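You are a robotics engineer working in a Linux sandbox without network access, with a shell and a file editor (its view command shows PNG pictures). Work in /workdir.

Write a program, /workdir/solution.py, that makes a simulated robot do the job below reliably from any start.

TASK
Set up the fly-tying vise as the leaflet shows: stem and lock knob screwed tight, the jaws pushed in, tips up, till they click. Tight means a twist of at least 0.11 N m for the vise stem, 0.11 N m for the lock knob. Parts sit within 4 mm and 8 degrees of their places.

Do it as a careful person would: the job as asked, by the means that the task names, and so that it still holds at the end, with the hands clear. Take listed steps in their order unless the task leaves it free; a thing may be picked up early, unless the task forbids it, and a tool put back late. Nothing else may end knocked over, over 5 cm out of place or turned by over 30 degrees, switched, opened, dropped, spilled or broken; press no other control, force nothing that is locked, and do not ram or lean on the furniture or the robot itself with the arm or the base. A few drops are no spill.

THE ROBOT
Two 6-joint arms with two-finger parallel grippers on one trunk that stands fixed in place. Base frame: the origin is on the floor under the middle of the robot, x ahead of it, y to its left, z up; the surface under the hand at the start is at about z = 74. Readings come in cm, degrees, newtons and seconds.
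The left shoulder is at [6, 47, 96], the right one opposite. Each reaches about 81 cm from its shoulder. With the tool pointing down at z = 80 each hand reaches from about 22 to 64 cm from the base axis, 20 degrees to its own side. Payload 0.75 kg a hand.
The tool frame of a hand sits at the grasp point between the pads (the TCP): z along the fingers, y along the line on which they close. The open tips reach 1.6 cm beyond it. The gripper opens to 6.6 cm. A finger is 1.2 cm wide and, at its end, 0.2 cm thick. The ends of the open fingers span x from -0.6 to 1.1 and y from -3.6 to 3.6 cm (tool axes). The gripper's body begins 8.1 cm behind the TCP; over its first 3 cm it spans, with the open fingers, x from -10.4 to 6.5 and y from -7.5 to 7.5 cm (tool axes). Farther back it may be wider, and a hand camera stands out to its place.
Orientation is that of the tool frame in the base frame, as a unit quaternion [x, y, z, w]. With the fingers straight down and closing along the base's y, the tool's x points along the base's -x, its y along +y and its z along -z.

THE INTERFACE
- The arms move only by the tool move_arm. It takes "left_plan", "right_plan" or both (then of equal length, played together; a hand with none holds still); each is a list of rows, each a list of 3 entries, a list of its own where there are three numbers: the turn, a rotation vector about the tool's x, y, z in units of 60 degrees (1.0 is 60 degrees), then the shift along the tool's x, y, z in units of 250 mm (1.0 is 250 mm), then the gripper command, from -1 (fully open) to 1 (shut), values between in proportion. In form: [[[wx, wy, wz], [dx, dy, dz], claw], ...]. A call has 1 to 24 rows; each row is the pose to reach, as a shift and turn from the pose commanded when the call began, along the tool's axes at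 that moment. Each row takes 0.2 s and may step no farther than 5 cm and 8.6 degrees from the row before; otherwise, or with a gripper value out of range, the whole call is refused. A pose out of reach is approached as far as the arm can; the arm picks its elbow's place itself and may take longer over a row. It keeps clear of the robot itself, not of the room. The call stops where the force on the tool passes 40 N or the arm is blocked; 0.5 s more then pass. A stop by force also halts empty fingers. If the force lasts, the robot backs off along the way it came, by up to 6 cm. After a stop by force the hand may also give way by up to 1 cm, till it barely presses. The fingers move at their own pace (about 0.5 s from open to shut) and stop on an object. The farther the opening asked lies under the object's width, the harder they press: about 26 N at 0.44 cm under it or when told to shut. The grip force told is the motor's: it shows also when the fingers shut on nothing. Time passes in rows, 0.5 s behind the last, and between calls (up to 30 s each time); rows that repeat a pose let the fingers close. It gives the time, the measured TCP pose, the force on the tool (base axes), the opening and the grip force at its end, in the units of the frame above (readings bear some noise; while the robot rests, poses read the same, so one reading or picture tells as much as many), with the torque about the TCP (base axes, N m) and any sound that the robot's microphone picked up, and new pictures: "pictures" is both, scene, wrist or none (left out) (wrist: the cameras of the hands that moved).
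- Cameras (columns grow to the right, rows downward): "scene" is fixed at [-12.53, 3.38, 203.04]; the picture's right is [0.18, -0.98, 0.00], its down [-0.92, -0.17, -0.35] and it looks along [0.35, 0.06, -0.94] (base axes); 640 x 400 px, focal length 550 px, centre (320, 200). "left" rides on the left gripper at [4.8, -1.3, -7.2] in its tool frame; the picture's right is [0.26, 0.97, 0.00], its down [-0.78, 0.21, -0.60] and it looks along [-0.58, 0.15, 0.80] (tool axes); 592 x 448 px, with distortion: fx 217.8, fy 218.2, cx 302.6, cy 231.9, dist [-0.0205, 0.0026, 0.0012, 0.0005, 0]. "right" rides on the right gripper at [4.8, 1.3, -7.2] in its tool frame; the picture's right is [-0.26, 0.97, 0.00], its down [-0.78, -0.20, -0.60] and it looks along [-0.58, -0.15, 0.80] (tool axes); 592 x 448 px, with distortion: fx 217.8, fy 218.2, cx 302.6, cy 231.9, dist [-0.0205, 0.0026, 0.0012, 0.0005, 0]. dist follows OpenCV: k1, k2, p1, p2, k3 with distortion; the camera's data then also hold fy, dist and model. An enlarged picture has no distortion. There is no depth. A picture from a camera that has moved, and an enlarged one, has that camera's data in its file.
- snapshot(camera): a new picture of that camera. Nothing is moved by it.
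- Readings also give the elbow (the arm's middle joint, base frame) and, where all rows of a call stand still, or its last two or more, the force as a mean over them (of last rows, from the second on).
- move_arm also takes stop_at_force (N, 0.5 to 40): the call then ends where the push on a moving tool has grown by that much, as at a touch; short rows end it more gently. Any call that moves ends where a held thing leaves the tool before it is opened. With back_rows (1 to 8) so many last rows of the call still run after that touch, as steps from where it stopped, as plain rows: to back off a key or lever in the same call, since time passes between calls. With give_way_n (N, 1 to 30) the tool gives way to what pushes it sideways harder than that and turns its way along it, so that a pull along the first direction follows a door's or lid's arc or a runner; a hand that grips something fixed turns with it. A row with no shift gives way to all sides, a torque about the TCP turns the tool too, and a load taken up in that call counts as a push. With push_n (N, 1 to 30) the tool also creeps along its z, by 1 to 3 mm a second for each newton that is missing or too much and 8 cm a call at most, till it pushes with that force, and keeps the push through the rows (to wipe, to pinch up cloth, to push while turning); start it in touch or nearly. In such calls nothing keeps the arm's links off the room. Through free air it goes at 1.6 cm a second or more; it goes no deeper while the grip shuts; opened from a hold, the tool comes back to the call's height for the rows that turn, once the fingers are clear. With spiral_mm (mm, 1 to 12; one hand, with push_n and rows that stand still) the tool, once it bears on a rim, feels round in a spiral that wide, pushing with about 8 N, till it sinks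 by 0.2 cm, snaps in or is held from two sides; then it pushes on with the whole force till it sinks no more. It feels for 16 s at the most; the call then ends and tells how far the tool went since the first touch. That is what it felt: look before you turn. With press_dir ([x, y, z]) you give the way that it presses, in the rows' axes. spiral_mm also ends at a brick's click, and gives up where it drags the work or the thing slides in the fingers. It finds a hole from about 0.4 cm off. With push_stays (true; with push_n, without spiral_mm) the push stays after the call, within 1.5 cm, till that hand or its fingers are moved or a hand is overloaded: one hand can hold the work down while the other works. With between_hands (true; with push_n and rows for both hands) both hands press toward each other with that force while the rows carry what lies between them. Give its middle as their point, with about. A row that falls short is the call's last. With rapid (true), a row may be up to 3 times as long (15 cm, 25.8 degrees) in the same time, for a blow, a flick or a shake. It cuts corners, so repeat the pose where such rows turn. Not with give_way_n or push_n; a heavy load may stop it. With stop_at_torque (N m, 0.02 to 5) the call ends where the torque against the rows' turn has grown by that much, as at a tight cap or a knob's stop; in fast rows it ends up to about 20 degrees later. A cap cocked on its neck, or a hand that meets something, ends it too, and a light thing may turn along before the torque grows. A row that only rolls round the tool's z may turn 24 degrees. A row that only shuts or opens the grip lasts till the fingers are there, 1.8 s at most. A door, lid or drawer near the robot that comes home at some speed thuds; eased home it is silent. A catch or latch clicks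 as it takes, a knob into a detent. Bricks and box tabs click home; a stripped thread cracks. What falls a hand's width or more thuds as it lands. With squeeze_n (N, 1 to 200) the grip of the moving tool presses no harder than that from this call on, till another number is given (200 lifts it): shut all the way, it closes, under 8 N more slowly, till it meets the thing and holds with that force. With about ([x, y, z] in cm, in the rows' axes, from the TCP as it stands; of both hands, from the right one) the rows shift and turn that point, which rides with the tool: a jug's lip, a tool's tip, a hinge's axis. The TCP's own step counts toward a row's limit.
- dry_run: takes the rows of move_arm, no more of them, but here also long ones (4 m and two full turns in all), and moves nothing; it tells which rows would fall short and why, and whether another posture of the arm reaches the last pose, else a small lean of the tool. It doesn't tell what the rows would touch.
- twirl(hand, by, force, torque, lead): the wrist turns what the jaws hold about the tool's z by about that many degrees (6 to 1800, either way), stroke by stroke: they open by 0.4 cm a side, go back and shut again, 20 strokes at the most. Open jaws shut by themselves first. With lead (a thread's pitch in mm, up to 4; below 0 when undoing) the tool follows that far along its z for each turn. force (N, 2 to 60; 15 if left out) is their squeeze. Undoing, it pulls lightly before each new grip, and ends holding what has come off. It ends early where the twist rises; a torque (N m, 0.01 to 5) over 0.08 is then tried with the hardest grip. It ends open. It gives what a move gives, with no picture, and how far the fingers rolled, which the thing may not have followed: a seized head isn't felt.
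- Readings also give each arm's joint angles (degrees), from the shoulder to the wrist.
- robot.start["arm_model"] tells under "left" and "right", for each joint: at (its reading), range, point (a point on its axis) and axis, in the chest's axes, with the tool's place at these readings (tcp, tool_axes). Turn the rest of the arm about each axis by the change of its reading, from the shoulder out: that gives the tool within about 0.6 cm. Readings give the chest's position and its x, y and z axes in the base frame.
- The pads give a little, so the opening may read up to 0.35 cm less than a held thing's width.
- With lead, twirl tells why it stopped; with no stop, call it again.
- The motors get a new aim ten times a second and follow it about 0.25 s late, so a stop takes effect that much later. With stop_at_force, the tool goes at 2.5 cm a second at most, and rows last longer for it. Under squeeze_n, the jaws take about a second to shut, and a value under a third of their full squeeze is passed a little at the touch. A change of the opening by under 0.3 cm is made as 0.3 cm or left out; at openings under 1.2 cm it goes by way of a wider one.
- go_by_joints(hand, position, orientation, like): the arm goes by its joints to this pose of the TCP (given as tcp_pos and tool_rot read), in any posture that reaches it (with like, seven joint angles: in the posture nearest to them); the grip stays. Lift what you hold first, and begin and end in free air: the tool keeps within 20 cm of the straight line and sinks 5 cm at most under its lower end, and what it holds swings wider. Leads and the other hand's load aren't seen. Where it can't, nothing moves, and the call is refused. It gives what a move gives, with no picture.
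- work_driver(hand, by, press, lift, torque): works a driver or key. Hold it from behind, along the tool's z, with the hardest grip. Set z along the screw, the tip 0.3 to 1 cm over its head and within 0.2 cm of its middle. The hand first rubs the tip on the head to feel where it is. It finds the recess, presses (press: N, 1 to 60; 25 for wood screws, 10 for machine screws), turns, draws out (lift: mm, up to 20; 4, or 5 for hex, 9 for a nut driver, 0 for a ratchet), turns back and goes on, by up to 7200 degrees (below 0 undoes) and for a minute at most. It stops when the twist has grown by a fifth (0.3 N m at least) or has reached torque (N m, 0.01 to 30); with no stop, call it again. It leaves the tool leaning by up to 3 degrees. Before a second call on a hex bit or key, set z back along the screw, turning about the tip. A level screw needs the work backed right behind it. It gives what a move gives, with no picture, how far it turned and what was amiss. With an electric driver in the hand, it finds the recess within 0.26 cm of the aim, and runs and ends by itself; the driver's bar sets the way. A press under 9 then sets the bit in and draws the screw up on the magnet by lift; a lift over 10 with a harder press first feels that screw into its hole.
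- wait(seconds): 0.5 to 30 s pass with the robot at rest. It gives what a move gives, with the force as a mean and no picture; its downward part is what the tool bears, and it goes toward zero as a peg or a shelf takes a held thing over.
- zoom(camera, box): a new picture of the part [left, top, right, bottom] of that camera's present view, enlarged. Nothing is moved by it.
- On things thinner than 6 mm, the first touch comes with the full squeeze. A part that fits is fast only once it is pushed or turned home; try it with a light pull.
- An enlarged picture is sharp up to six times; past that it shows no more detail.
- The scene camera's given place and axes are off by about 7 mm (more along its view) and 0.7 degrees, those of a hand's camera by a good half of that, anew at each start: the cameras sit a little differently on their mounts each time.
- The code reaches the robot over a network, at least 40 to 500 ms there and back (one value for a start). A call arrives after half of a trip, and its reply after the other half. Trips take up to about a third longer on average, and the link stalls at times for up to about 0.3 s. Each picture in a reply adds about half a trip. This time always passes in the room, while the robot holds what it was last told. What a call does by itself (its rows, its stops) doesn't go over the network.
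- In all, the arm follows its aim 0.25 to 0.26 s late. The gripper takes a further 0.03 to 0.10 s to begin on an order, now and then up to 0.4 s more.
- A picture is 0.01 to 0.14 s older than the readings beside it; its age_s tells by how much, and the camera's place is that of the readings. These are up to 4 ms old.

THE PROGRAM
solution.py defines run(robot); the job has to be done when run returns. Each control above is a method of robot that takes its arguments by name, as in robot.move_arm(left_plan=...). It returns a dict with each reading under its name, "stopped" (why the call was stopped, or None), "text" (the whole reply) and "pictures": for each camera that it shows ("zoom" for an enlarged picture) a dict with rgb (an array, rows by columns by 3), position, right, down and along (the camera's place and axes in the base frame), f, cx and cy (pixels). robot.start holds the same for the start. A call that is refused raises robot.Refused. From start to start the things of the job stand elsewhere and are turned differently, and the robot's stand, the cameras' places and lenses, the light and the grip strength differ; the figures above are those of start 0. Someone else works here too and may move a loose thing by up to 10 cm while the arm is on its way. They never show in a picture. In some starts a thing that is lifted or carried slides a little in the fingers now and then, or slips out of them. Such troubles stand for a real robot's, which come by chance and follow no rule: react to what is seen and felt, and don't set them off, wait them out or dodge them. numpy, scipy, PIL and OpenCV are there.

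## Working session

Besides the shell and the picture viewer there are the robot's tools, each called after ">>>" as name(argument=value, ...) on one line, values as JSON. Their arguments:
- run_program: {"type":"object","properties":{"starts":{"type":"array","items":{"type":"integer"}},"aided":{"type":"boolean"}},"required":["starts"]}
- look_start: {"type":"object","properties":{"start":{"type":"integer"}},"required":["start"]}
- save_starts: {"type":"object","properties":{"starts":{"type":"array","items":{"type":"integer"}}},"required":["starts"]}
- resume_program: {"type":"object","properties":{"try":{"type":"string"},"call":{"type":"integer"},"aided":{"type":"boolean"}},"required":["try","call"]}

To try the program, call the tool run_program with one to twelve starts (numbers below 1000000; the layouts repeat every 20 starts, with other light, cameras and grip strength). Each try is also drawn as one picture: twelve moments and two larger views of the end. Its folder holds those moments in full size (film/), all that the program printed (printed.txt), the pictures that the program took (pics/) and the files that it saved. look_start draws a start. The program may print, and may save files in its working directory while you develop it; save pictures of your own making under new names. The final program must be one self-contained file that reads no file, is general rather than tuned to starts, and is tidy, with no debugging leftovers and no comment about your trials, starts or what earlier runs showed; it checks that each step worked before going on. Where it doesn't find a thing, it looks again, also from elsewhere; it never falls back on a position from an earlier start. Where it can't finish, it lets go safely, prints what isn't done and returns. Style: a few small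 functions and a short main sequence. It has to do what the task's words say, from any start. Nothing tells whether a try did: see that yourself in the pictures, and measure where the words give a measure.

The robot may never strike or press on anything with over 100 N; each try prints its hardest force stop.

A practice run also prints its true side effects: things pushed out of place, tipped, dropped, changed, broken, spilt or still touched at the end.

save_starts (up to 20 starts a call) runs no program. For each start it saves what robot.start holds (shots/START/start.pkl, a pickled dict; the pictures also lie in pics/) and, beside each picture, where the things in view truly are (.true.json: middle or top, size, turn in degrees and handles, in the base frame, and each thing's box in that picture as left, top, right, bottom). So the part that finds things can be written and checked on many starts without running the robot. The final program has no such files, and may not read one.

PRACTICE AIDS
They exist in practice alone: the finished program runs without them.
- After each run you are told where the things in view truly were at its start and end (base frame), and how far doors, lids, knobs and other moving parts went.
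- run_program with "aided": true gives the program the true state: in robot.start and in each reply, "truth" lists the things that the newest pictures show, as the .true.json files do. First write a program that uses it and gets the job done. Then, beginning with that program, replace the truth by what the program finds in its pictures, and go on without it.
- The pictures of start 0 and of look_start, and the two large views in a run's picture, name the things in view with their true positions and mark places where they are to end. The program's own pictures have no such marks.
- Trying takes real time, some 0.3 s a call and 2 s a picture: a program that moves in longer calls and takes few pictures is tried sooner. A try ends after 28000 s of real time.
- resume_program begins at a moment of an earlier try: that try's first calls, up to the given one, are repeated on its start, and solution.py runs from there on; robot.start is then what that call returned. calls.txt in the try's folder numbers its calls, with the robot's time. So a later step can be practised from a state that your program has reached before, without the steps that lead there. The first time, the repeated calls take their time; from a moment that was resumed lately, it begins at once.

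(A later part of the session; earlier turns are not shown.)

```bash
cd /workdir; tail -n 52 src/job.py; cat src/head.py src/world.py src/find.py
```

```text
            log('TROUBLE', trouble); print('TROUBLE', trouble)  #dev
            troubles.append(True)
            if sum(troubles) > 8:
                raise
    raise Trouble("the " + name + " keeps ending up amiss")


def review(arms):
    """Looks whether the parts that turn freely on the stem still point the right way, and sets them right."""
    world, given_up = arms[0].world, []
    for _ in range(5):
        try:
            seen = examine(arms, *SWIVELS)
        except Trouble as trouble:
            log('TROUBLE', trouble); print('TROUBLE', trouble)  #dev
            free_hands(arms, "cradle")
            continue
        log('review', seen, [miss(arms[0].world, name) for name in SWIVELS], true_rel(*SWIVELS))  #dev
        wrong = [name for name in SWIVELS if world.knows(name) and amiss(world, name)]
        if seen and not wrong:
            return
        if seen and set(wrong) <= set(given_up):
            break
        for name in sorted(set(wrong) - set(given_up)):
            try:
                install(arms, name)
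            except Trouble:
                given_up.append(name)
                free_hands(arms, name)
    raise Trouble("the dish and the cradle are not seen to point the right way")


def run(robot):
    world = World()
    arms = [Arm(robot, world, side) for side in HANDED]
    arms[0].other, arms[1].other = arms[::-1]
    with contextlib.suppress(Trouble):
        survey(arms, list(RESTS))
    to_do = list(PLACES)
    try:
        for name in PLACES:
            install(arms, name)
            to_do.remove(name)
        review(arms)
    except Trouble as trouble:
        print(f"Stopped: {trouble}. Not done: {', '.join(to_do) or 'setting the dish and the cradle straight'}.")
        with contextlib.suppress(Trouble):
            free_hands(arms, (to_do or ["cradle"])[0])
    for arm in arms:
        with contextlib.suppress(Trouble):
            arm.park()
    log('END', true_rel(*PLACES))  #dev
"""Sets up the fly-tying vise with two soft arms, guided by models of the parts fitted to the hand cameras' pictures."""

import collections
import contextlib
import copy
import functools
import itertools

import cv2
import numpy as np
from numpy.linalg import inv, norm
from scipy import ndimage
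from scipy.spatial import ConvexHull
from scipy.spatial.transform import Rotation


class Trouble(Exception):
    """A step did not work out."""


# ---------------------------------------------------------------- what the robot believes

def doubt(cm, degrees, cm_z=None, degrees_z=None):
    """Standard deviations for a twist."""
    return np.r_[cm, cm, cm if cm_z is None else cm_z,
                 np.radians([degrees, degrees, degrees if degrees_z is None else degrees_z])]


# How a thing may move unnoticed, by what it is in touch with.
STRAYS = {"table": doubt(0.35, 0, 0, 4), "pedestal": doubt(0.03, 0.4, 0.4, 6), "place": doubt(0.02, 0.3, 0.02, 4),
          "hand": np.array([0.2, 0.05, 0.2, 0.02, 0.1, 0.02])}


class Belief:
    """A Kalman filter over named poses and parameter vectors."""

    def __init__(self):
        self.value, self.span, self.cov = {}, {}, np.zeros((0, 0))

    def reset(self, name, value, spread):
        """Gives an entry a new value with these standard deviations, unrelated to all other entries."""
        if name not in self.span:
            self.span[name] = slice(len(self.cov), len(self.cov) + len(spread))
            self.cov = np.pad(self.cov, (0, len(spread)))
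        self.value[name] = value
        self.cov[self.span[name]] = self.cov[:, self.span[name]] = 0
        self.loosen(name, spread)

    def loosen(self, name, spread, pivot=None, own_axes=False):
        """Adds doubt to an entry; a pose may have turned about a pivot in its parent's frame."""
        root = np.kron(np.eye(2), self.value[name][:3, :3]) * spread if own_axes else np.diag(spread)
        if pivot is not None:
            root[:3, 3:] = np.cross(root[3:, 3:], self.value[name][:3, 3] - pivot).T
        self.cov[self.span[name], self.span[name]] += root @ root.T

    def moved(self, step):
        return {name: nudge(v, step[self.span[name]]) if v.ndim == 2 else v + step[self.span[name]]
                for name, v in self.value.items()}

    def slope(self, pose_of, names):
        """How the twist of a pose worked out from the named entries changes with all entries."""
        now, slope = pose_of(self.value), np.zeros((6, len(self.cov)))
        for name in names:
            v, span = self.value[name], self.span[name]
            for k, step in enumerate(np.eye(span.stop - span.start) * 1e-4):
                changed = {**self.value, name: nudge(v, step) if v.ndim == 2 else v + step}
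                slope[:, span.start + k] = offset(now, pose_of(changed)) / 1e-4
        return slope

    def root(self):
        powers, ways = np.linalg.eigh(self.cov)
        return ways * np.sqrt(np.maximum(powers, 0))

    def fork(self):
        twin = copy.copy(self)
        twin.__dict__ = {key: copy.copy(item) for key, item in self.__dict__.items()}
        return twin


class World(Belief):
    """The poses of all things and the errors of both arms, kept up to date from pictures."""

    def __init__(self):
        super().__init__()
        self.parent, self.joints, self.shapes = {"table": None}, {}, dict(SHAPES)
        self.placed, self.fastened, self.turned = set(), set(), {"stem": 0, "knob": 0}
        self.reset("table", shift(z=TABLE_HEIGHT), doubt(0, 0, 0.2))

    def add_hand(self, side, mount):
        self.reset(side, np.zeros(6), np.zeros(6))
        self.reset(side + " errors", np.zeros(12), [1.5, 2.0, 2.0, 3.5, 2.5, 3.0, 0, 0.5, 0.7, 2.0, 2.0, 0])
        self.reset(side + " camera", mount, doubt(0.3, 0.45))
        self.parent[side + " camera"] = side

    def hand_read(self, side, joints, gap):
        """Takes a new reading; what the error model misses is allowed to change with the distance moved."""
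        keep = np.exp(-np.abs(joints - self.joints.get(side, np.inf)).max() / 25)
        self.value[side] = self.value[side] * keep
        self.cov[self.span[side]] *= keep
        self.cov[:, self.span[side]] *= keep
        self.loosen(side, doubt(0.2, 0.4) * np.sqrt(1 - keep ** 2))
        self.joints[side], self.shapes[side] = joints, fingers(round(gap, 2)) + HAND_BODY[:3]

    def joint_errors(self, side, joints, value=None):
        errors = (value or self.value)[side + " errors"]
        return errors[:6] + errors[6:] * leverage(side, joints)

    def pose(self, name, value=None):
        value = value or self.value
        if name in self.joints:
            joints = self.joints[name]
            return nudge(hand_pose(name, joints + self.joint_errors(name, joints, value)), value[name])
        return self.pose(self.parent[name], value) @ value[name] if self.parent[name] else value[name]

    def chain(self, name):
        """The entries that a pose depends on."""
        if name in self.joints:
            return {name, name + " errors"}
        return {name} | (self.chain(self.parent[name]) if self.parent[name] else set())

    def put(self, name, pose, spread, parent="table", pivot=None):
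        """Says where a thing is (base frame), how well that is known, and what it moves with from now on."""
        back = inv(self.pose(parent))
        self.reset(name, back @ pose, np.zeros(6))
        self.loosen(name, spread, None if pivot is None else apply(back, pivot))
        self.parent[name] = parent

    def attach(self, name, parent, source=None):
        """Lets a thing, or a new copy of the source's pose, move with another from now on."""
        if source:
            self.reset(name, np.eye(4), np.zeros(6))
        shared = np.eye(len(self.cov))
        self.value[name], shared[self.span[name]] = self.relative(source or name, parent)
        self.parent[name], self.cov = parent, shared @ self.cov @ shared.T

    def things(self):
        return [name for name in self.shapes if self.knows(name)]

    def knows(self, name):
        return name in (None, *self.joints) or name in self.parent and self.knows(self.parent[name])

    def riders(self, name):
        """The things that move with this one."""
        return [other for other in self.things() if other != name and name in self.chain(other)]

    def obstacles(self, ignored):
        forearms = {side + " forearm": (forearm(side, joints + self.joint_errors(side, joints)), FOREARM_BODY)
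                    for side, joints in self.joints.items() if side not in ignored}
        return {name: (self.pose(name), self.shapes[name]) for name in self.things() if name not in ignored} | forearms

    def height_at(self, spots):
        """The height of what a thing would rest on at a spot, or at each of some."""
        tops = [top * (SHAPES[name][0].gap(apply(inv(self.pose(name)), spots) * [1, 1, 0] + 0.4 * Z) < 0)
                for name, top in (("stem board", BOARD), ("jaws board", BOARD), ("pedestal", PLATE)) if name in self.parent]
        return self.pose("table")[2, 3] + functools.reduce(np.maximum, tops, np.zeros(np.shape(spots)[:-1]))

    def scene(self, picture, value=None):
        """All things as that camera sees them."""
        eye, lying = inv(self.pose(picture.eye, value)), self.knows("stem") and abs(self.pose("stem")[2, 2]) < 0.4
        shapes = self.shapes | {"stem": WHITE_STEM} if lying else self.shapes
        return {name: (eye @ self.pose(name, value), shapes[name]) for name in self.things()} | picture.hands

    def keep(self, picture, name):
        """Lets a picture be used after the hands have moved on."""
        picture.hands = {side: seen for side, seen in self.scene(picture).items() if side in self.joints}
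        self.attach(name, "table", picture.eye)
        picture.eye = name

    def outline(self, picture, name, value=None):
        scene = self.scene(picture, value)
        return Outline(picture, *scene[name], scene.values(), 250)

    def relative(self, name, parent):
        """The pose of one thing in another's frame, and how it changes with all entries."""
        def pose_of(value):
            return inv(self.pose(parent, value)) @ self.pose(name, value)
        return pose_of(self.value), self.slope(pose_of, self.chain(name) | self.chain(parent))

    def tie(self, picture, name):
        """A thing put where a picture shows it shares that camera's errors along the table."""
        slopes = (self.outline(picture, name).slopes() @ self.relative(name, picture.eye)[1]).reshape(-1, len(self.cov))
        own, shared = self.span[name].start + np.array([0, 1, 5]), np.eye(len(self.cov))
        shared[own] = 2 * shared[own] - np.linalg.lstsq(slopes[:, own], slopes, rcond=None)[0]
        self.cov = shared @ self.cov @ shared.T

    def fit(self, picture, name, worst=0.45):
        """Fits a thing to a picture just taken, and learns from it if it fits. Gives the misfit, None if out of view."""
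        outline, root = self.outline(picture, name), self.root()
        if len(outline.points) < 15:
            return None
        slope = self.relative(name, picture.eye)[1] @ root
        steps = search(outline.thinned(120), slope, np.random.default_rng(0))
        for reach in (7, 4, 3):
            outline = self.outline(picture, name, self.moved(root @ steps))
            if len(outline.points) < 15:
                return None
            step, left = refine(outline, slope, steps, reach)
            steps = steps + step
        misfit = outline.misfit(outline.pixels + outline.slopes() @ slope @ step, 1.5) + 0.004 * steps @ steps
        if misfit < worst:
            self.value, self.cov = self.moved(root @ steps), root @ left @ root.T
        return misfit

    def track(self, picture, name, fitted=()):
        """Like fit, but also tries whether the thing has slipped or been pushed. Tells whether it fitted.

        If that has shifted the camera, the things fitted to the picture before are fitted again."""
        parent, trials = "place" if name in self.placed else self.parent[name], []
        for stray in 0, 1, 3:
            trial = self.fork()
            trial.loosen(name, stray * STRAYS.get(parent, STRAYS["hand"]), np.zeros(3) if parent in HANDED else None)
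            trial.loosen(picture.side, stray * doubt(0.25, 0.4) * (parent != picture.side))
            misfit = trial.fit(picture, name)
            if misfit is not None and misfit < 0.45:
                trials.append((misfit + 0.06 * stray, stray, trial))
                if misfit < 0.12 + 0.2 * stray:
                    break
        _, stray, best = min(trials, default=(0, 0, self))
        self.__dict__ = best.__dict__
        for other in fitted:
            if stray and self.parent[other] != picture.side:
                self.fit(picture, other)
        return bool(trials)
# ---------------------------------------------------------------- finding things

ANY_WAY = range(0, 360, 15)
# For each thing: the ways it may rest, how far it may lean there, and which ways it may point.
RESTS = {"pedestal": ([UPRIGHT], 0, ANY_WAY), "stem board": ([UPRIGHT], 0, ANY_WAY),
         "jaws board": ([UPRIGHT], 0, range(0, 180, 15)), "leaflet": ([UPRIGHT], 0, range(-48, 49, 8)),
         "head": ([UPRIGHT, UPSIDE_DOWN, ON_SIDE[1]], 2, ANY_WAY), "jaws": ([shift(z=1), UPRIGHT, *ON_SIDE], 2, ANY_WAY),
         "dish": ([UPRIGHT, UPSIDE_DOWN], 3, ANY_WAY), "cradle": ([turn(Y, 3), *ON_SIDE], 4, ANY_WAY),
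         "sleeve": ([UPRIGHT, LYING], 6, ANY_WAY), "knob": ([UPRIGHT, UPSIDE_DOWN, LYING], 14, ANY_WAY),
         "stem": ([shift(z=0.2), turn(Y, 92)], 2, ANY_WAY)}
ROUND = ("sleeve", "knob", "stem")


def patches(world, picture, paint):
    """The pixels of each patch of a paint that known things don't explain."""
    mask = np.uint8(picture.paints == PAINTS.index(paint))
    for pose, pieces in world.scene(picture).values():
        for piece in pieces:
            seen = apply(pose, piece.points)
            if piece.paint not in {None, "brown", "green"} - {paint} and seen[:, 2].min() > 1:
                rim = cv2.convexHull(picture.pixels(seen).astype(np.int32))
                cv2.polylines(cv2.fillConvexPoly(mask, rim, 0), [rim], True, 0, 5)
    labels = cv2.connectedComponents(cv2.morphologyEx(mask, cv2.MORPH_OPEN, np.ones((3, 3))))[1]
    return [np.c_[columns, rows] for rows, columns in ndimage.value_indices(labels, ignore_value=0).values()]


def on_level(eye, picture, pixels, height):
    """Where the rays through some pixels meet a level."""
    rays = np.c_[(pixels - picture.centre) / picture.f, np.ones(len(pixels))] @ eye[:3, :3].T
    return eye[:3, 3] + rays * (height - eye[2, 3]) / np.minimum(rays[:, 2:], -0.01)


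def in_work_area(spot):
    return 18 < spot[0] < 90 and -45 < spot[1] < 65


def blobs(world, picture, name):
    """Patches that may be a thing: how badly sized each is, and where it lies."""
    solid, eye = SHAPES[name][name == "stem"], world.pose(picture.eye)
    for pixels in patches(world, picture, solid.paint.replace("steel", "white")):
        spot = on_level(eye, picture, pixels.mean(0)[None], world.pose("table")[2, 3] + solid.centre[2])[0]
        seen = apply(inv(eye), spot)
        share = len(pixels) * seen[2] ** 3 / norm(seen) / picture.f ** 2 / (solid.hull.area / 4)
        if in_work_area(spot) and 0.12 < share < 4:
            yield abs(np.log(share)) + 0.5 * (not picture.inside(pixels, 0).all()) + seen[2] / 60, picture, spot


def guesses(world, name, picture, spot):
    """Rough poses for a thing seen at a spot, each with its misfit."""
    eye, solids, (rests, _, yaws) = world.pose(picture.eye), SHAPES[name], RESTS[name]
    key, ray = solids[name == "stem"], spot - eye[:3, 3]
    reach = np.linspace(-0.5, 0.5, 11) * key.radius
    shifts = np.array(list(itertools.product(reach, reach, [0])))
    blockers = [(pose, pieces[:4]) for pose, pieces in [world.scene(picture)[picture.side]]]
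    for rest in rests[:1] if name == "stem" else rests:
        rest = shift(z=world.height_at(spot) - (CORNERS[name] @ rest[2, :3]).min()) @ rest
        middle = apply(rest, key.centre)
        at = eye[:3, 3] + ray * (middle[2] - eye[2, 3]) / ray[2]
        for yaw in [0] if name in ROUND and abs(rest[2, 2]) > 0.9 else yaws:
            pose = frame(at) @ turn(Z, yaw) @ frame(-middle) @ rest
            outline = Outline(picture, inv(eye) @ pose, solids, blockers, 70).thinned(70)
            if outline.shown > 0.25:
                cm = 0.05 * key.radius + 0.1 * norm(apply(eye, outline.points) - at, axis=1)
                moved = picture.pixels(outline.points + (shifts @ eye[:3, :3])[:, None])
                misfits = outline.misfit(moved, cm * picture.f / outline.points[:, 2])
                yield misfits.min(), picture, frame(shifts[misfits.argmin()]) @ pose, at


def propped(world, middle, yaw):
    """How a stem lies lowest on what is under it, with its middle over a spot."""
    poses = products([frame(middle) @ turn(Z, yaw)], [turn(Y, tilt) for tilt in range(76, 105, 2)], [shift(z=-7)])
    lifts = [(world.height_at(points) - points[:, 2]).max() for points in [apply(p, cloud(SHAPES["stem"])) for p in poses]]
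    return shift(z=min(lifts)) @ poses[np.argmin(lifts)]


def lying_stems(world, picture):
    """Like guesses, for a stem that lies along a long white patch."""
    eye, blockers = world.pose(picture.eye), world.scene(picture).values()
    shifts = np.array(list(itertools.product([0], np.linspace(-0.6, 0.6, 7), np.arange(-7, 7.1, 0.25))))
    for pixels, way in itertools.product(patches(world, picture, "white"), (1, -1)):
        height = world.pose("table")[2, 3] + 1.5
        for _ in range(2):
            points = on_level(eye, picture, pixels, height)
            spreads, axes = np.linalg.eigh(np.cov(points[:, :2].T))
            if not (in_work_area(points.mean(0)) and spreads[0] < 0.7 and 1.5 < spreads[1] < 50):
                break
            pose = propped(world, points.mean(0), heading(way * axes[:, 1]))
            height = apply(pose, 7 * Z)[2]
        else:
            outline = Outline(picture, inv(eye) @ pose, WHITE_STEM, blockers, 90).thinned(90)
            if outline.shown > 0.3:
                moved = picture.pixels(outline.points + (shifts @ (inv(eye) @ pose)[:3, :3].T)[:, None])
                misfits = outline.misfit(moved, 0.15 * outline.scales)
                yield misfits.min(), picture, pose @ frame(shifts[misfits.argmin()]), apply(pose, 7 * Z)


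def evidence(world, pictures, name, least=0.25):
    """Fits a thing to each of the pictures that shows it. Gives how much they speak for it."""
    total = 0
    for picture in pictures:
        shown = world.outline(picture, name).shown
        misfit = world.fit(picture, name) if shown > least else None
        total += 0 if misfit is None else shown * max(0.45 - misfit, -0.25)
        if total < 0 and picture is pictures[0] and world.parent[name] == "table":
            break
    return total


def trials_on_table(world, pictures, name):
    """Tries the likeliest poses of a thing that lies about. Gives each outcome with how much speaks for it."""
    spots, trials, lean, size = [], [], RESTS[name][1], SHAPES[name][0].radius
    for _, picture, spot in sorted((b for p in pictures for b in blobs(world, p, name)), key=lambda b: b[0]):
        if sum(norm(spot - other) < 2 + size for _, other in spots) < 2 + (name == "leaflet"):
            spots.append((picture, spot))
    rough = [guess for spot in spots[:7] for guess in guesses(world, name, *spot)]
    rough += [guess for picture in pictures if name == "stem" for guess in lying_stems(world, picture)]
    rough.sort(key=lambda guess: guess[0])
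    leaflet = [thing for other, thing in world.obstacles([]).items() if other == "leaflet"]
    for _, picture, pose, pivot in rough[:14]:
        if len(trials) < 6 and not any(support > 0.3 and distance(pose, trial.pose(name)) < 2.5 for support, trial in trials):
            trial = world.fork()
            trial.put(name, pose, doubt(0.25 + 0.1 * size, lean, 0.3 * (lean > 0), 7), pivot=pivot)
            trial.tie(picture, name)
            support = evidence(trial, sorted(pictures, key=lambda p: p is not picture), name)
            afloat = max(abs((trial.pose(name) - pose)[2, 3]) - 0.6, 0)
            cutting = clearance(apply(trial.pose(name), cloud(SHAPES[name])), leaflet) < 0.2
            odds = 0.55 if name == "stem" and pose[2, 2] < 0.5 else 0.8 if pose[2, 2] < -0.5 else 1
            trials.append((odds * support - afloat / 2 - cutting / 3, trial))
    return trials


def trials_on_vise(world, pictures, name):
    """Like trials_on_table, for a part that may be on the vise."""
    (place, way, run), rough, trials = PLACES[name], [], []
    scenes = [world.scene(picture) for picture in pictures]
    step = 2 if name == "cradle" else 10
    yaws = [0] if name in ROUND or name == "jaws" else range(0, 360, step)
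    for short in np.arange(0, 0.1 if name in SWIVELS and "knob" in world.fastened else run, 0.7):
        for pose in spun(place @ frame(-way * short), yaws):
            outlines = [Outline(picture, scene[HOSTS[name]][0] @ pose, SHAPES[name], scene.values(), 70)
                        for picture, scene in zip(pictures, scenes)]
            support = sum(o.shown * (0.6 - o.misfit(o.pixels, 0.3 * o.scales)) for o in outlines if o.shown > 0.1)
            rough.append((support + 0.03 * (short == 0), world.pose(HOSTS[name]) @ pose))
    for support, pose in sorted(rough, key=lambda guess: -guess[0])[:4]:
        trial = world.fork()
        trial.put(name, pose, doubt(0.3 if name == "jaws" else 0.05, 1.5, 0.3, step / 2), "pedestal")
        trials.append((evidence(trial, pictures, name) + (name == "cradle") * support / 2, trial))
    return trials


def trials_in_hand(world, pictures, name):
    """Like trials_on_table, for a part that may have slid down or swung in the hand that took the first picture."""
    picture, side, was, rough, trials = pictures[0], pictures[0].side, world.value[name], [], []
    scene, hand = world.scene(picture), world.pose(side)
    for cm, degrees in itertools.product(np.arange(-1, min(0.4 * SIZES[name], 5), 0.35), range(-60, 61, 5)):
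        held = frame(-cm * unit(hand[2, :3] * (X + Z))) @ turn(Y, degrees) @ was
        outline = Outline(picture, scene[side][0] @ held, SHAPES[name], scene.values(), 70)
        if outline.shown > 0.1:
            rough.append((outline.misfit(outline.pixels, 0.25 * outline.scales) + distance(held, was) / 200, held))
    for held in [was] + [held for _, held in sorted(rough, key=lambda guess: guess[0])[:4]]:
        trial = world.fork()
        trial.put(name, hand @ held, np.r_[0.25, 0.07, 0.25, np.radians([1.2, 4, 1.2])], side, hand[:3, 3])
        trials.append((evidence(trial, pictures, name, 0.1) - 0.04 * bool(trials), trial))
    return trials


def discover(world, pictures, name, searches=(trials_on_table,), least=0.12):
    """Looks for a thing all over some pictures, and learns its pose if it is found. Tells whether it was."""
    blank = world.fork()
    blank.parent.pop(name, None)
    trials = [trial for search_for in searches for trial in search_for(blank, pictures, name)]
    support, best = max(trials, key=lambda trial: trial[0], default=(0, None))
    log('discover', name, [round(float(s), 2) for s, _ in trials], best and (best.parent[name], err(np.eye(4), best.pose(name))), truth(name))  #dev
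    if support > least:
        world.__dict__ = best.__dict__
    return support > least


def take_stock(world, pictures, on_vise=None):
    """Checks the things on the table against some pictures, and looks for those that are missing."""
    for name in sorted(RESTS, key=lambda name: name == on_vise):
        if name not in world.parent:
            mounted = name == on_vise and world.knows(HOSTS.get(name, ""))
            discover(world, pictures, name, [trials_on_table] + [trials_on_vise] * mounted)
        elif world.parent[name] == "table":
            trial, showing = world.fork(), [p for p in pictures if world.outline(p, name).shown > 0.6]
            trial.loosen(name, STRAYS["table"])
            if evidence(trial, showing, name) > 0.08:
                world.__dict__ = trial.__dict__
            elif showing:
                discover(world, pictures, name, least=0.3 if world.riders(name) else 0.12)
```

```bash
cd /workdir; cat src/arm.py src/plan.py src/shapes.py
```

```text
# ---------------------------------------------------------------- moving and looking

PLAY, SAG = np.array([0.3, 0.72, 0.48, 0.22, 0.15, 0.22]), np.array([0, 1.3, 0.9, 0, 0, 0])
STIFFNESS, SIDEWAYS = np.array([1.3, 3.5, 4.0, 0.8, 1.4, 0.5]), np.array([True, False, False, True, False, True])
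PARKED, OPEN, SPREAD, BUMP = np.array([10.0, -25, 110, 0, 85, 10]), 6.6, 1.6, 16


def read_pose(reply, side):
    return frame(reply[side + "_tcp_pos"], Rotation.from_quat(reply[side + "_tool_rot"]).as_matrix())


def camera_pose(data):
    return frame(data["position"], Rotation.from_matrix(np.c_[data["right"], data["down"], data["along"]]).as_matrix())


def pointing(azimuth, tilt):
    """The tool turned down and then tilted towards an azimuth, with its camera on the lower side."""
    return turn(Z, azimuth) @ turn(Y, 180 - tilt)


def densified(path, step):
    pieces = [np.linspace(a, b, int(np.abs(b - a).max() / step) + 2)[1:] for a, b in zip(path, path[1:])]
    return np.vstack([path[0], *pieces])


def strides(poses):
    """The distances and angles from each pose to the next."""
    turns = Rotation.from_matrix(poses[:, :3, :3])
    return norm(np.diff(poses[:, :3, 3], axis=0), axis=1), np.degrees((turns[:-1].inv() * turns[1:]).magnitude())


def room_among(things, side, poses, points, most):
    """How near a hand's forearm and some points that ride on it come to the things, and the thin things to its body."""
    axes = [apply(pose, np.linspace(0 * Z, FOREARM * Z, 11)) for pose in forearm(side, joint_angles(side, np.array(poses)))]
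    most = clearance(np.vstack(axes), things.values(), most + 4) - 4
    most = clearance(np.vstack([apply(pose, points) for pose in poses]), things.values(), most)
    for pose, solids in [things[thin] for thin in ("stem", "cradle") if thin in things]:
        most = clearance(apply(pose, cloud(solids)), [(hand, HAND_BODY) for hand in poses], most + 0.4) - 0.4
    return most


class Arm:
    """One arm. Poses given to it are true ones: its errors, sag and friction are made up for."""

    def __init__(self, robot, world, side):
        self.robot, self.world, self.side, self.lens = robot, world, side, robot.start["pictures"][side]
        self.mount = inv(read_pose(robot.start, side)) @ camera_pose(self.lens)
        self.lag, self.claw, self.width, self.wood, self.other, self.latest = np.zeros(6), -1.0, 0, None, None, None
        world.add_hand(side, self.mount)
        self.read(robot.start)
        self.aim = self.command_for(self.joints, self.lag)

    @property
    def pose(self):
        return self.world.pose(self.side)

    def read(self, reply):
        joints = np.delete(reply[self.side + "_joint angles"], 2)
        self.joints = sharpened(self.side, joints, read_pose(reply, self.side))
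        self.gap, self.force = reply[self.side + "_finger_gap"], np.array(reply[self.side + "_contact_force"])
        self.world.hand_read(self.side, self.joints, self.gap)

    def command_for(self, joints, lag):
        return joints + lag - SAG * leverage(self.side, joints)

    def joints_for(self, poses):
        true = joint_angles(self.side, poses)
        return true - self.world.joint_errors(self.side, true - self.world.joint_errors(self.side, true))

    def rows(self, commands):
        steps = inv(hand_pose(self.side, self.aim)) @ hand_pose(self.side, commands)
        turns = Rotation.from_matrix(steps[:, :3, :3]).as_rotvec(degrees=True)
        return [[(t / 60).tolist(), (s / 25).tolist(), self.claw] for t, s in zip(turns, steps[:, :3, 3])]

    def play(self, commands, **options):
        """Sends joint commands, one a row. A first step that is too long for a row is halved."""
        if strides(hand_pose(self.side, np.array([self.aim, commands[0]])))[0][0] > 4.7:
            self.play((self.aim + commands[:1]) / 2)
        try:
            reply = self.robot.move_arm(**{self.side + "_plan": self.rows(commands)}, pictures="none", **options)
        except self.robot.Refused as refusal:
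            raise Trouble(f"a move was refused: {refusal}") from None
        self.read(reply)
        self.aim = np.copy(self.joints if reply["stopped"] or "out of reach" in reply["text"] else commands[-1])
        if reply["stopped"]:
            raise Trouble(f"the {self.side} arm was stopped: {reply['stopped']}")
        return reply

    def rest(self):
        """Takes it that the hand hangs free, so that what it is off its command is friction and sag alone."""
        self.lag = np.clip((self.aim - self.command_for(self.joints, 0) + self.lag) / 2, -PLAY, PLAY)
        self.aim = self.command_for(self.joints, self.lag)

    def leads(self, path):
        """How far the command has to lead each joint along a path to overcome its friction."""
        lags = [self.lag]
        for move in np.diff(path, axis=0):
            lags.append(np.clip(lags[-1] + 8 * move, -PLAY, PLAY))
        self.lag = lags[-1]
        return np.array(lags)

    def commands(self, path, speed):
        """Joint commands along a path, one a row."""
        path = densified(path, 0.2)
        commands = densified(np.vstack([self.aim, self.command_for(path, self.leads(path))]), 0.3)
        cm, degrees = strides(hand_pose(self.side, commands))
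        effort = np.cumsum(np.maximum(cm / (speed / 5), degrees / min(7.5, speed)))
        return commands[1:][np.searchsorted(effort, np.linspace(0, effort[-1], int(effort[-1]) + 2)[1:])]

    def follow(self, path, speed=21, touching=False):
        commands = self.commands(path, speed)
        for part in np.array_split(commands, len(commands) // 24 + 1):
            self.play(part)
        if not touching:
            self.rest()

    def straight(self, start, goal):
        """The postures along a straight line near the present pose."""
        twist = offset(start, goal)
        shares = np.linspace(0, 1, int(norm(twist * np.repeat([1, 20], 3))) + 2)
        return self.joints_for(np.array([nudge(start, s * twist - self.world.value[self.side]) for s in shares]))

    def slide(self, goal, speed=8, start=None):
        """Moves straight to a pose. With a start, the hand is in touch and its command goes on from there."""
        path = self.straight(self.pose if start is None else start, goal)
        if np.abs(np.diff(path, axis=0)).max() > 40:
            raise Trouble("the wrist is at the end of its travel")
        return self.follow(path, speed, touching=start is not None)

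    def lean(self, forces):
        """How far the commands have to lead the soft joints for the hand to push with these forces."""
        here, *others = neighbours(self.side, self.joints)
        return np.dot(forces, np.transpose([(other - here)[:3, 3] for other in others])) / np.radians(10) / STIFFNESS

    def creep(self, poses, shakes, forces=0 * Z):
        """Goes through near poses, one a row, while a shake frees the joints that set the hand sideways of friction."""
        path = self.joints_for(np.array([nudge(pose, -self.world.value[self.side]) for pose in poses]))
        lags = self.leads(np.vstack([self.joints, path]))[1:]
        onward = np.clip(12 * np.diff(path, axis=0, prepend=path[:1]), -1, 1)
        lags[:, SIDEWAYS] = (PLAY * (onward + (shakes * np.resize([1, -1], len(path)))[:, None]))[:, SIDEWAYS]
        self.lag = lags[-1]
        return self.play(self.command_for(path, lags) + self.lean(forces))

    def settle(self, goal, within=0.15):
        """Brings the free hand to a near pose as exactly as it can."""
        for tries in range(7):
            miss = distance(self.pose, goal)
            if norm(self.force) > BUMP:
                return self.ease()
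            if miss > 1.2:
                self.slide(goal)
            elif miss > within + 0.04 * tries:
                self.creep([goal] * 7, np.r_[np.linspace(2.6, 0.7, 6), 0])
                self.rest()

    def roll(self, degrees):
        """Turns the hand about its own axis by the last joint alone. Gives the twist then felt about the upright."""
        turns = np.linspace(0, degrees, int(abs(degrees) / 23) + 2)[1:]
        return self.play(self.aim + np.outer(turns, np.eye(6)[5] * HANDED[self.side]))[self.side + "_wrist_torque"][2]

    def relax(self):
        """Sets the command midway in the joints' friction, so that the hand stays put when it is jolted."""
        self.lag = np.zeros(6)
        self.play(self.command_for(self.joints, self.lag)[None])

    def bearable(self, force, reach):
        """A force cut down so that the command leads the hand by no more than reach; else it would count as blocked."""
        here, ahead = hand_pose(self.side, self.joints + np.outer([0, 1], self.lean(force)))[:, :3, 3]
        return force * reach / max(norm(ahead - here), reach)

    def ease(self):
        """Gives way until the hand no longer pushes on anything."""
        self.play(self.aim[None])
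        for _ in range(8):
            if norm(self.force) > 7:
                self.play((self.aim + self.lean(4 * unit(self.force)))[None])
        self.rest()

    def set_gap(self, gap, squeeze=200):
        self.claw = float(np.clip(1 - 2 * gap / OPEN, -1, 1))
        self.play(self.aim[None], squeeze_n=squeeze)

    def open_for(self, width):
        self.width = width
        self.set_gap(width + SPREAD)

    def holds(self):
        return -0.55 < self.gap - self.width < 0.3

    def clearance(self, path, most=3.0):
        """How near the hand, its load and the forearm come to anything along a path of postures."""
        world, load = self.world, self.world.riders(self.side)
        points = np.vstack([hand_cloud(round(self.gap, 1))]
                           + [apply(inv(self.pose) @ world.pose(name), cloud(SHAPES[name])) for name in load])
        poses = hand_pose(self.side, path + world.joint_errors(self.side, path))
        return room_among(world.obstacles([self.side, *load]), self.side, poses, points, most)

    def travel(self, pose_or_joints):
        """Goes through free air by the joints, backing off, lifting and drawing in the arm as far as is needed."""
        goal = pose_or_joints if pose_or_joints.ndim == 1 else self.joints_for(pose_or_joints)
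        if np.abs(self.joints - goal).max() < 1.5:
            return
        wanted, routes = min(2.5, self.clearance(np.array([self.joints, goal])) - 0.3), []
        retreats = self.joints_for(self.pose @ np.array([shift(z=-back) for back in (4, 8, 13)]))
        starts = [self.joints] + [j for j in retreats if strain(j) < np.inf and np.abs(j - self.joints).max() < 60]
        lifts = (0, 0), (6, 0), (12, 0), (14, 10), (22, 5), (30, 20), (42, 20), (55, 35)
        for start, (lift, fold) in itertools.product(starts, lifts):
            ups = np.clip([start, goal] + np.array([0, -lift, fold, 0, 0, 0]), LOWEST - 3, HIGHEST + 3)
            path = np.array([self.joints, start, *ups, goal])
            routes.append((self.clearance(densified(path, 2.5)), path))
            if routes[-1][0] >= wanted:
                break
        room, path = max(routes, key=lambda route: route[0])
        if room < min(wanted, 0):
            raise Trouble("there is no free way for the " + self.side + " arm")
        for _ in range(3):
            self.follow(path)
            path = np.array([self.joints, goal])
            if np.abs(path[0] - goal).max() < 1.5:
                break
            if norm(self.force) > BUMP:
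                raise Trouble("the " + self.side + " arm has run into something")

    def park(self):
        if not self.world.riders(self.side):
            self.travel(PARKED)

    def face(self, target, distance, tilts=(0, 15, 30, 45), azimuths=range(-90, 91, 15), dislike=None):
        """Points the camera at a spot from a handy direction. Tells whether there was one."""
        ways = list(itertools.product(tilts, azimuths))
        poses = np.array([frame(target) @ pointing(a, t) @ shift(1, 0, 7 - distance) for t, a in ways])
        joints = self.joints_for(poses)
        cost = strain(joints) + np.abs(joints - self.joints).max(1) / 300 + [tilts.index(t) / 6 for t, _ in ways]
        cost += [dislike(pose @ self.mount[:, 3]) for pose in poses] if dislike else 0
        for k in np.argsort(cost)[:min(25, np.isfinite(cost).sum())]:
            if self.clearance(joints[k][None]) > 2.5:
                self.travel(joints[k])
                return True
        return False

    def picture(self, points):
        """A picture enlarged to just take in the points."""
        lens, seen = self.lens, apply(inv(self.world.pose(self.side + " camera")), points)
        size = np.array(lens["rgb"].shape[1::-1])
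        pixels = np.clip([lens["cx"], lens["cy"]] + lens["f"] * seen[:, :2] / np.maximum(seen[:, 2:], 1), 0, size)
        half = size / 2 * np.clip((np.ptp(pixels, axis=0) / size).max(), 0.18, 1)
        middle = np.clip((pixels.min(0) + pixels.max(0)) / 2, half, size - half)
        box = np.r_[middle - half, middle + half].round().astype(int).tolist()
        data = self.robot.zoom(camera=self.side, box=box)["pictures"]["zoom"]
        self.joints = sharpened(self.side, self.joints, camera_pose(data) @ inv(self.mount))
        self.world.hand_read(self.side, self.joints, self.gap)
        first = self.wood is None
        self.wood = wood_colour(data["rgb"]) if first else self.wood
        self.latest = Picture(self.side, data, self.wood)
        if first:
            self.world.fit(self.latest, self.side)
        return self.latest

    def wide_picture(self):
        return self.picture(apply(self.pose, block((-1.5, 6), (-5, 5), (0, 1.6))))

    def look(self, *names, at=None, margin=1.5):
        """Takes a picture of some things, or of a spot, and fits what shows. Gives those of the things that fitted."""
        world = self.world
        spots = np.vstack([apply(world.pose(name), CORNERS[name]) for name in names]) if at is None else at[None]
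        picture = self.picture((spots[:, None] + margin * np.vstack([np.eye(3), -np.eye(3)])).reshape(-1, 3))
        fitted = {name for k, name in enumerate(names) if world.track(picture, name, names[:k])}
        for other in RESTS if at is None else ():
            if world.knows(other) and other not in (*names, "leaflet"):
                world.fit(picture, other, 0.3)
        return fitted
# ---------------------------------------------------------------- choosing grasps

# Where a part may be gripped: round about the z of this pose, or flat across its y. Some handles are makeshift ones.
Handle = collections.namedtuple("Handle", "pose width cost flat", defaults=(0, False))
MAKESHIFT = 1.5
HANDLES = {"pedestal": [Handle(shift(z=2.3), 2.76)], "dish": [Handle(shift(z=1), 2.2)], "knob": [Handle(shift(z=1), 2.38)],
           "stem": [Handle(shift(z=4.5 + up), 1.2, 0.08 * up) for up in (0, 2, 4)],
           "sleeve": [Handle(shift(z=5.5), 1.8), Handle(shift(z=4), 1.8, 0.16)],
           "cradle": [Handle(shift(z=1), 2.18), *[Handle(shift(x, 0, 1.1) @ LYING, 0.34, MAKESHIFT + x / 20) for x in (3, 7)]],
           "head": [Handle(shift(0.3, 0, 1.1), 2.34, 0, True), Handle(shift(2.4, 0, 1.1) @ ON_SIDE[0], 2.16, MAKESHIFT, True)],
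           "jaws": [Handle(shift(3.9), 1.52, 0, True), Handle(shift(3.9, 0, 0.23) @ ON_SIDE[0], 2.0, MAKESHIFT, True)]}
TILTS = [sign * tilt for tilt in (0, 12, 24, 34, 42, 50, 58, 66, 75, 90, 105, 120, 135, 150, 165) for sign in (1, -1)][1:]
# For each part, in the leaflet's order: where it is set on its host, the way it goes in, and for how far.
PLACES = {"stem": (shift(z=2.3) @ turn(Z, -5), -Z, 0.5), "dish": (shift(z=4.6), -Z, 14.8),
          "sleeve": (shift(z=6.6), -Z, 12.8), "cradle": (shift(z=13.1) @ turn(Z, -50), -Z, 6.3),
          "head": (shift(z=14.6), -Z, 3.0), "knob": (shift(z=2.8), -Z, 0.27), "jaws": (shift(1.58, 0, 1.1), -X, 2.0)}
HOSTS = {name: "pedestal" for name in PLACES} | {"head": "stem", "knob": "head", "jaws": "head"}
MATES = {name: "stem" for name in PLACES} | {"stem": "pedestal", "knob": "head", "jaws": "head"}
PERIODS = {"stem": 90, "sleeve": 1, "knob": 1}
# The parts that turn freely on the stem, and by how many degrees they may be off.
SWIVELS = {"dish": 5.5, "cradle": 3.5}


def seat(world, name):
    """A part's place. Tightening the knob drags the swivels along a little, so till then they are set that much ahead."""
    return world.pose(HOSTS[name]) @ PLACES[name][0] @ turn(Z, 2 * (name in SWIVELS and "knob" not in world.fastened))


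def spun(pose, yaws=ANY_WAY):
    return products([pose], [turn(Z, yaw) for yaw in yaws])


@functools.cache
def grasps(name):
    """Tool poses in the part's frame, and what speaks against each."""
    poses, costs = [], []
    for handle in HANDLES[name]:
        ways = products(spun(handle.pose, (0, 180) if handle.flat else ANY_WAY), [pointing(0, t) for t in TILTS],
                        [shift(-0.2, 0, -depth) for depth in (0, 0.5, 0.9, 1.15)])
        on_rest = (ways[:, 2, 3] + (ways[:, 2, :3] @ HAND_CORNERS.T).min(1) < -0.58) & (handle is HANDLES["jaws"][0])
        poses.append(ways[~on_rest])
        costs.append((handle.cost + np.resize([0, 0.08, 0.2, 0.56], len(ways)) + 0.35 * (ways[:, 2, 0] > 0.3))[~on_rest])
    return np.concatenate(poses), np.concatenate(costs)


def handle_at(name, grasp):
    return min(HANDLES[name], key=lambda h: norm(h.pose[:3, 3] - grasp[:3, 3]) + 3 * abs(h.pose[:3, 2] @ grasp[:3, 1]))


def effort(arm, starts, ends):
    """How awkward it is for an arm to slide from some tool poses to others; endless where it can't."""
    poses = np.array([starts, ends])
    lowest = poses[..., 2, 3] + (poses[..., 2, :3] @ HAND_CORNERS.T).min(-1) - arm.world.pose("table")[2, 3]
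    joints = joint_angles(arm.side, poses) - arm.world.value[arm.side + " errors"][:6]
    able = ((lowest > 0.25) & (poses[..., 2, 2] < 0.2)).all(0) & (np.abs(joints[0] - joints[1]).max(-1) < 130)
    return np.where(able, strain(joints).max(0), np.inf)


def room_to_grip(arm, name, grasp, pose, entry):
    """How freely the hand gets to and from a part at this pose, and holds it at the entry pose."""
    world, (held, width, *_), hand = arm.world, handle_at(name, grasp), pose @ grasp
    open_hand, limbs = hand_cloud(width + SPREAD), [solid for solid in SHAPES[name] if solid.gap(held[:3, 3]) > 0.95]
    room = min(clearance(apply(grasp, open_hand), [(np.eye(4), SHAPES[name])], 0.6) + 0.1,
               clearance(apply(grasp, hand_cloud(width)), [(np.eye(4), limbs)], 0.6) + 0.1,
               *[clearance(limb.cloud, [(grasp, fingers(width))], 0.6) + 0.02 for limb in limbs if name == "cradle"])
    if name in SWIVELS and world.parent.get("head") == "pedestal":
        room = min(room, clearance(apply(hand, hand_cloud(width)), [(world.pose("head"), SHAPES["head"])]) - 0.4)
    others = world.obstacles([arm.side, name] + [arm.other.side] * (not world.riders(arm.other.side)))
    way_in = [hand @ shift(z=-back) for back in (2.5, 4.5, 7)]
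    for things, poses in (others, [hand]), (others, [entry @ grasp]), (others | {name: (pose, SHAPES[name])}, way_in):
        if room > 0:
            room = room_among(things, arm.side, poses, open_hand, room)
    return room


def choose(arm, name, start, goals, entries, goal_costs):
    """The best way for an arm to bring a part to one of the goals, each by way of its entry pose.

    The part is taken at start, or is in the hand if that is None. Gives the cost, the grasp and the goal."""
    if start is None:
        options, costs, needed = inv(arm.world.value[name])[None], np.zeros(1), -0.15
    else:
        (options, costs), needed = grasps(name), 0
        costs = costs + 1.2 * effort(arm, start @ options @ shift(z=-7), start @ options)
    options, costs = options[costs < np.inf], costs[costs < np.inf]
    totals = costs + effort(arm, entries[:, None] @ options, goals[:, None] @ options) + np.reshape(goal_costs, (-1, 1))
    rooms, best = {}, (np.inf, None, None)

    def room(grasp, pose, entry):
        key = (np.round(pose @ grasp, 1) + 0).tobytes()
        if key not in rooms:
            rooms[key] = room_to_grip(arm, name, grasp, pose, entry)
        return rooms[key]

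    for g, k in zip(*np.divmod(np.argsort(totals, axis=None), max(len(options), 1))):
        if totals[g, k] >= best[0] or len(rooms) > (3000 if best[1] is None else 600):
            break
        least = 0.7 if start is None else room(options[k], start, start)
        least = min(least, room(options[k], goals[g], entries[g])) if least > needed else least
        cost = totals[g, k] + 0.7 - least + 12 * max(0, 0.25 - least)
        if least > needed and cost < best[0]:
            best = cost, options[k], goals[g]
    return best


def between(start, goal):
    """Like goals_for, for a thing that is slid from one pose to another."""
    return goal[None], start[None], 0


def goals_for(world, name):
    """The poses in which a part may be let go on the vise, their entry poses, and what speaks against each."""
    (_, way, run), shorts = PLACES[name], np.array([0, 4, 6, 8] if name == "dish" else [0])
    places = spun(seat(world, name), range(0, 360, max(PERIODS.get(name, 360), 15)))
    goals, entries = [products(places, [frame(-way * short) for short in by]) for by in (shorts, 0 * shorts + run + 1)]
    return goals, entries, np.resize(0.6 * np.sqrt(shorts), len(goals))


def clear_spots(world, name, rest):
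    """The poses in which a part, resting in a given way, would lie level and clear of other things; handy ones first."""
    others = world.obstacles([name, *HANDED, "table", "stem board", "jaws board"]).values()
    spots = np.array(list(itertools.product(range(30, 54, 3), range(-14, 30, 3), [0])))
    points, ways = apply(rest, cloud(SHAPES[name])), circle(1, 0, sides=8)
    foot = np.r_[points.mean(0)[:2], points[:, 2].min()]
    rim = points[(points @ ways.T).argmax(0)] - foot + ways
    for spot in spots[norm(spots - [35, 2, 0], axis=1).argsort()]:
        level, *steps = set(world.height_at(spot + np.vstack([rim, rim / 2])))
        if not steps and clearance(points + spot + level * Z - foot, others, 4) > 3:
            yield frame(spot + level * Z - foot) @ rest


def spare_places(arms, name):
    """Clear places to lay a part down, each with how hard it is to bring it to the vise from there, like goals_for."""
    world, rests = arms[0].world, products(spun(np.eye(4), range(0, 360, 45)), RESTS[name][0])
    poses = np.reshape([pose for rest in rests for pose in itertools.islice(clear_spots(world, name, rest), 0, 5, 2)], (-1, 4, 4))
    onward, costs = {}, []
    for pose in poses:
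        key = (np.round(pose[:, 2 * (name in ROUND):], 1) + 0).tobytes()
        if key not in onward:
            onward[key] = min(choose(arm, name, pose, *goals_for(world, name))[0] for arm in arms)
        costs.append(min(onward[key], 6) + (9 * pose[2, 2] if name == "stem" else angle(pose[:3, 2], Z) / 60))
    return poses, shift(z=3) @ poses, np.array(costs)
# ---------------------------------------------------------------- the things and the hands

TABLE_HEIGHT, BOARD, PLATE = 74.0, 0.8, 1.65
UPRIGHT, UPSIDE_DOWN, LYING, ON_SIDE = np.eye(4), turn(X, 180), turn(Y, 90), [turn(X, 90), turn(X, -90)]


def tube(radius, bore, height, paint):
    return Solid(drum(radius, 0, height, 0.05), paint, False).mark(circle(bore, height), Z).mark(circle(bore, 0), -Z)


def part_shapes():
    """Parts that go on the stem have its axis as their z and point along x. The first solid is the one looked for."""
    level = shift(z=1.1) @ LYING
    return {
        "table": [Solid(block((18, 110), (-70, 90), (-5, 0))), Solid(block((-20, 19), (-70, 70), (0, 10)))],
        "pedestal": [Solid(block((-3.5, 11.5), (-5.5, 5.5), (0.04, PLATE), 0.32), "green", False),
                     Solid(drum(1.4, 1.45, 2.8, 0.15), "steel").mark(circle(0.53, 2.8), Z)],
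        "stem board": [Solid(block((-9, 9), (-8, 8), (0, 0.73)), "brown"),
                       Solid(drum(1.37, 0.73, 2) + [5, 4, 0], "brown")],
        "jaws board": [Solid(block((-10.5, 10.5), (-9.5, 9.5), (0, 0.73)), "brown")],
        "leaflet": [Solid(mirrored([(0, 21, 0.6), (0.4, 21, 0), (14.9, 21, 26.5), (15.3, 21, 26.3)]), "white", False)],
        "stem": [Solid(drum(0.6, 2.8, 14.6), "steel"), Solid(drum(1.08, 1, 2.8, 0.08), "steel", False).mark(circle(1, 2.8), Z),
                 Solid(np.vstack([circle(0.27, 0), drum(0.38, 0.25, 1)]), "steel", False), Solid(drum(0.28, 16.6, 17.6, 0.07), "steel", False),
                 Solid(np.vstack([square(0.4, 14.6), square(0.4, 16.5), square(0.3, 16.6)]), "steel")],
        "dish": [Solid(drum(3.2, 0, 1.36, x=5.4), "white").mark(circle(2.9, 1.36, 5.4), Z),
                 tube(1.1, 0.63, 2, "white"), Solid(block((1, 2.2), (-0.6, 0.6), (0, 0.9)), "white")],
        "sleeve": [tube(0.9, 0.72, 6.5, "brass")],
        "cradle": [tube(1.09, 0.72, 2, "black"), Solid(rod((1.1, 0, 1.1), (12.6, 0, 1.1), 0.17), "steel", False),
                   *[Solid(rod((13, 0, 3.7), end, 0.18), "steel", False)
                     for end in ((13, 0, 1.5), (13, 1, 4.65), (13, -1, 4.65))]],
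        "head": [Solid(block((1.17, 3.58), (-1.08, 1.08), (0.02, 2.18)), "blue").mark(apply(level, square(0.43, 3.58)), X),
                 Solid(block((-1.17, 1.17), (-1.17, 1.17), (0, 2.2)), "blue")
                 .mark(square(0.44, 2.2), Z).mark(square(0.44, 0), -Z),
                 Solid(apply(level, drum(0.8, -2.4, -1, 0.08)), "brass", False),
                 Solid(rod((-2.95, -0.2, 1.1), (-2.95, -3.4, 1.1), 0.22), "steel", False),
                 Solid(rod((-3.1, -3.4, 1.1), (-4.3, -3.4, 1.1), 0.42), "black", False)],
        "knob": [Solid(drum(1.18, 0.52, 1.5, 0.09), "brass", False).mark(circle(1.09, 1.5), Z).mark(circle(0.38, 1.5), Z),
                 Solid(drum(0.79, 0, 0.56, 0.04), "brass").mark(circle(0.38, 0), -Z)],
        "jaws": [Solid(block((2, 5.82), (-0.76, 0.76), (-0.77, 0.77), 0.08), "black", False),
                 Solid(apply(LYING, np.vstack([square(0.29, 0), square(0.4, 0.14), square(0.4, 2)])), "steel"),
                 Solid(mirrored([(2.75, 0.3, 0.77), (5.3, 0.3, 0.77), (2.75, 0.3, 1.15), (5.3, 0.3, 1.3)]), "brass"),
                 Solid(mirrored([(5.82, 0.6, -0.6), (5.82, 0.6, 0.72), (7.3, 0.45, 0.3), (9.2, 0.13, 1.73),
                                 (9.2, 0.13, 2.02)]), "steel", False)]}


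SHAPES = part_shapes()
CORNERS = {name: np.vstack([solid.points for solid in solids]) for name, solids in SHAPES.items()}
# Lying down, the stem mirrors the ceiling in the middle and its surroundings at the sides.
WHITE_STEM = [Solid(solid.points * [slim, slim, 1], "white", False)
              for solid, slim in zip(SHAPES["stem"], (0.78, 0.86, 0.9, 1, 1))]
SIZES = {name: norm(np.ptp(corners, axis=0)) for name, corners in CORNERS.items()}
HAND_BODY = [Solid(block((-2.7, 3.3), (-7.6, 7.6), (-11.5, -8))), Solid(block((-3, 3), (-3.5, 3.5), (-24, -11.5))),
             Solid(mirrored([(-10.6, 2.4, -9.8), (-10, 2.4, -14.6), (-6, 2.4, -8.7), (-2.7, 2.4, -11), (-2.7, 2.4, -14)])),
             Solid(mirrored([(3.3, 2.3, -7.4), (3.3, 2.3, -9), (5.6, 2.3, -9.2), (6.7, 2.3, -7.9), (5.6, 2.3, -6.9)]))]
FOREARM_BODY = [Solid(drum(3.5, -2, 32))]


@functools.lru_cache(200)
def fingers(gap):
    tip = [(x, y, 1.6) for x in (-0.2, 0.8) for y in (0.03, 0.2)]
    root = [(-2.25, 0.58, -4.5), (-2.25, 2.6, -4.5), (2.15, 0.58, -4.5), (2.15, 2.6, -4.5)]
    pieces = (np.array(tip + root), "black"), (block((-2.7, 3.1), (0.55, 3.3), (-8.2, -4), 0.5), None)
    return [Solid((points + [0, gap / 2, 0]) * [1, s, 1], paint, False) for points, paint in pieces for s in (1, -1)]


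@functools.lru_cache(200)
def hand_cloud(gap):
    return cloud(fingers(gap) + HAND_BODY)


HAND_CORNERS = np.unique(np.vstack([solid.points for solid in fingers(3) + HAND_BODY]) * [1, 0, 1], axis=0)
```

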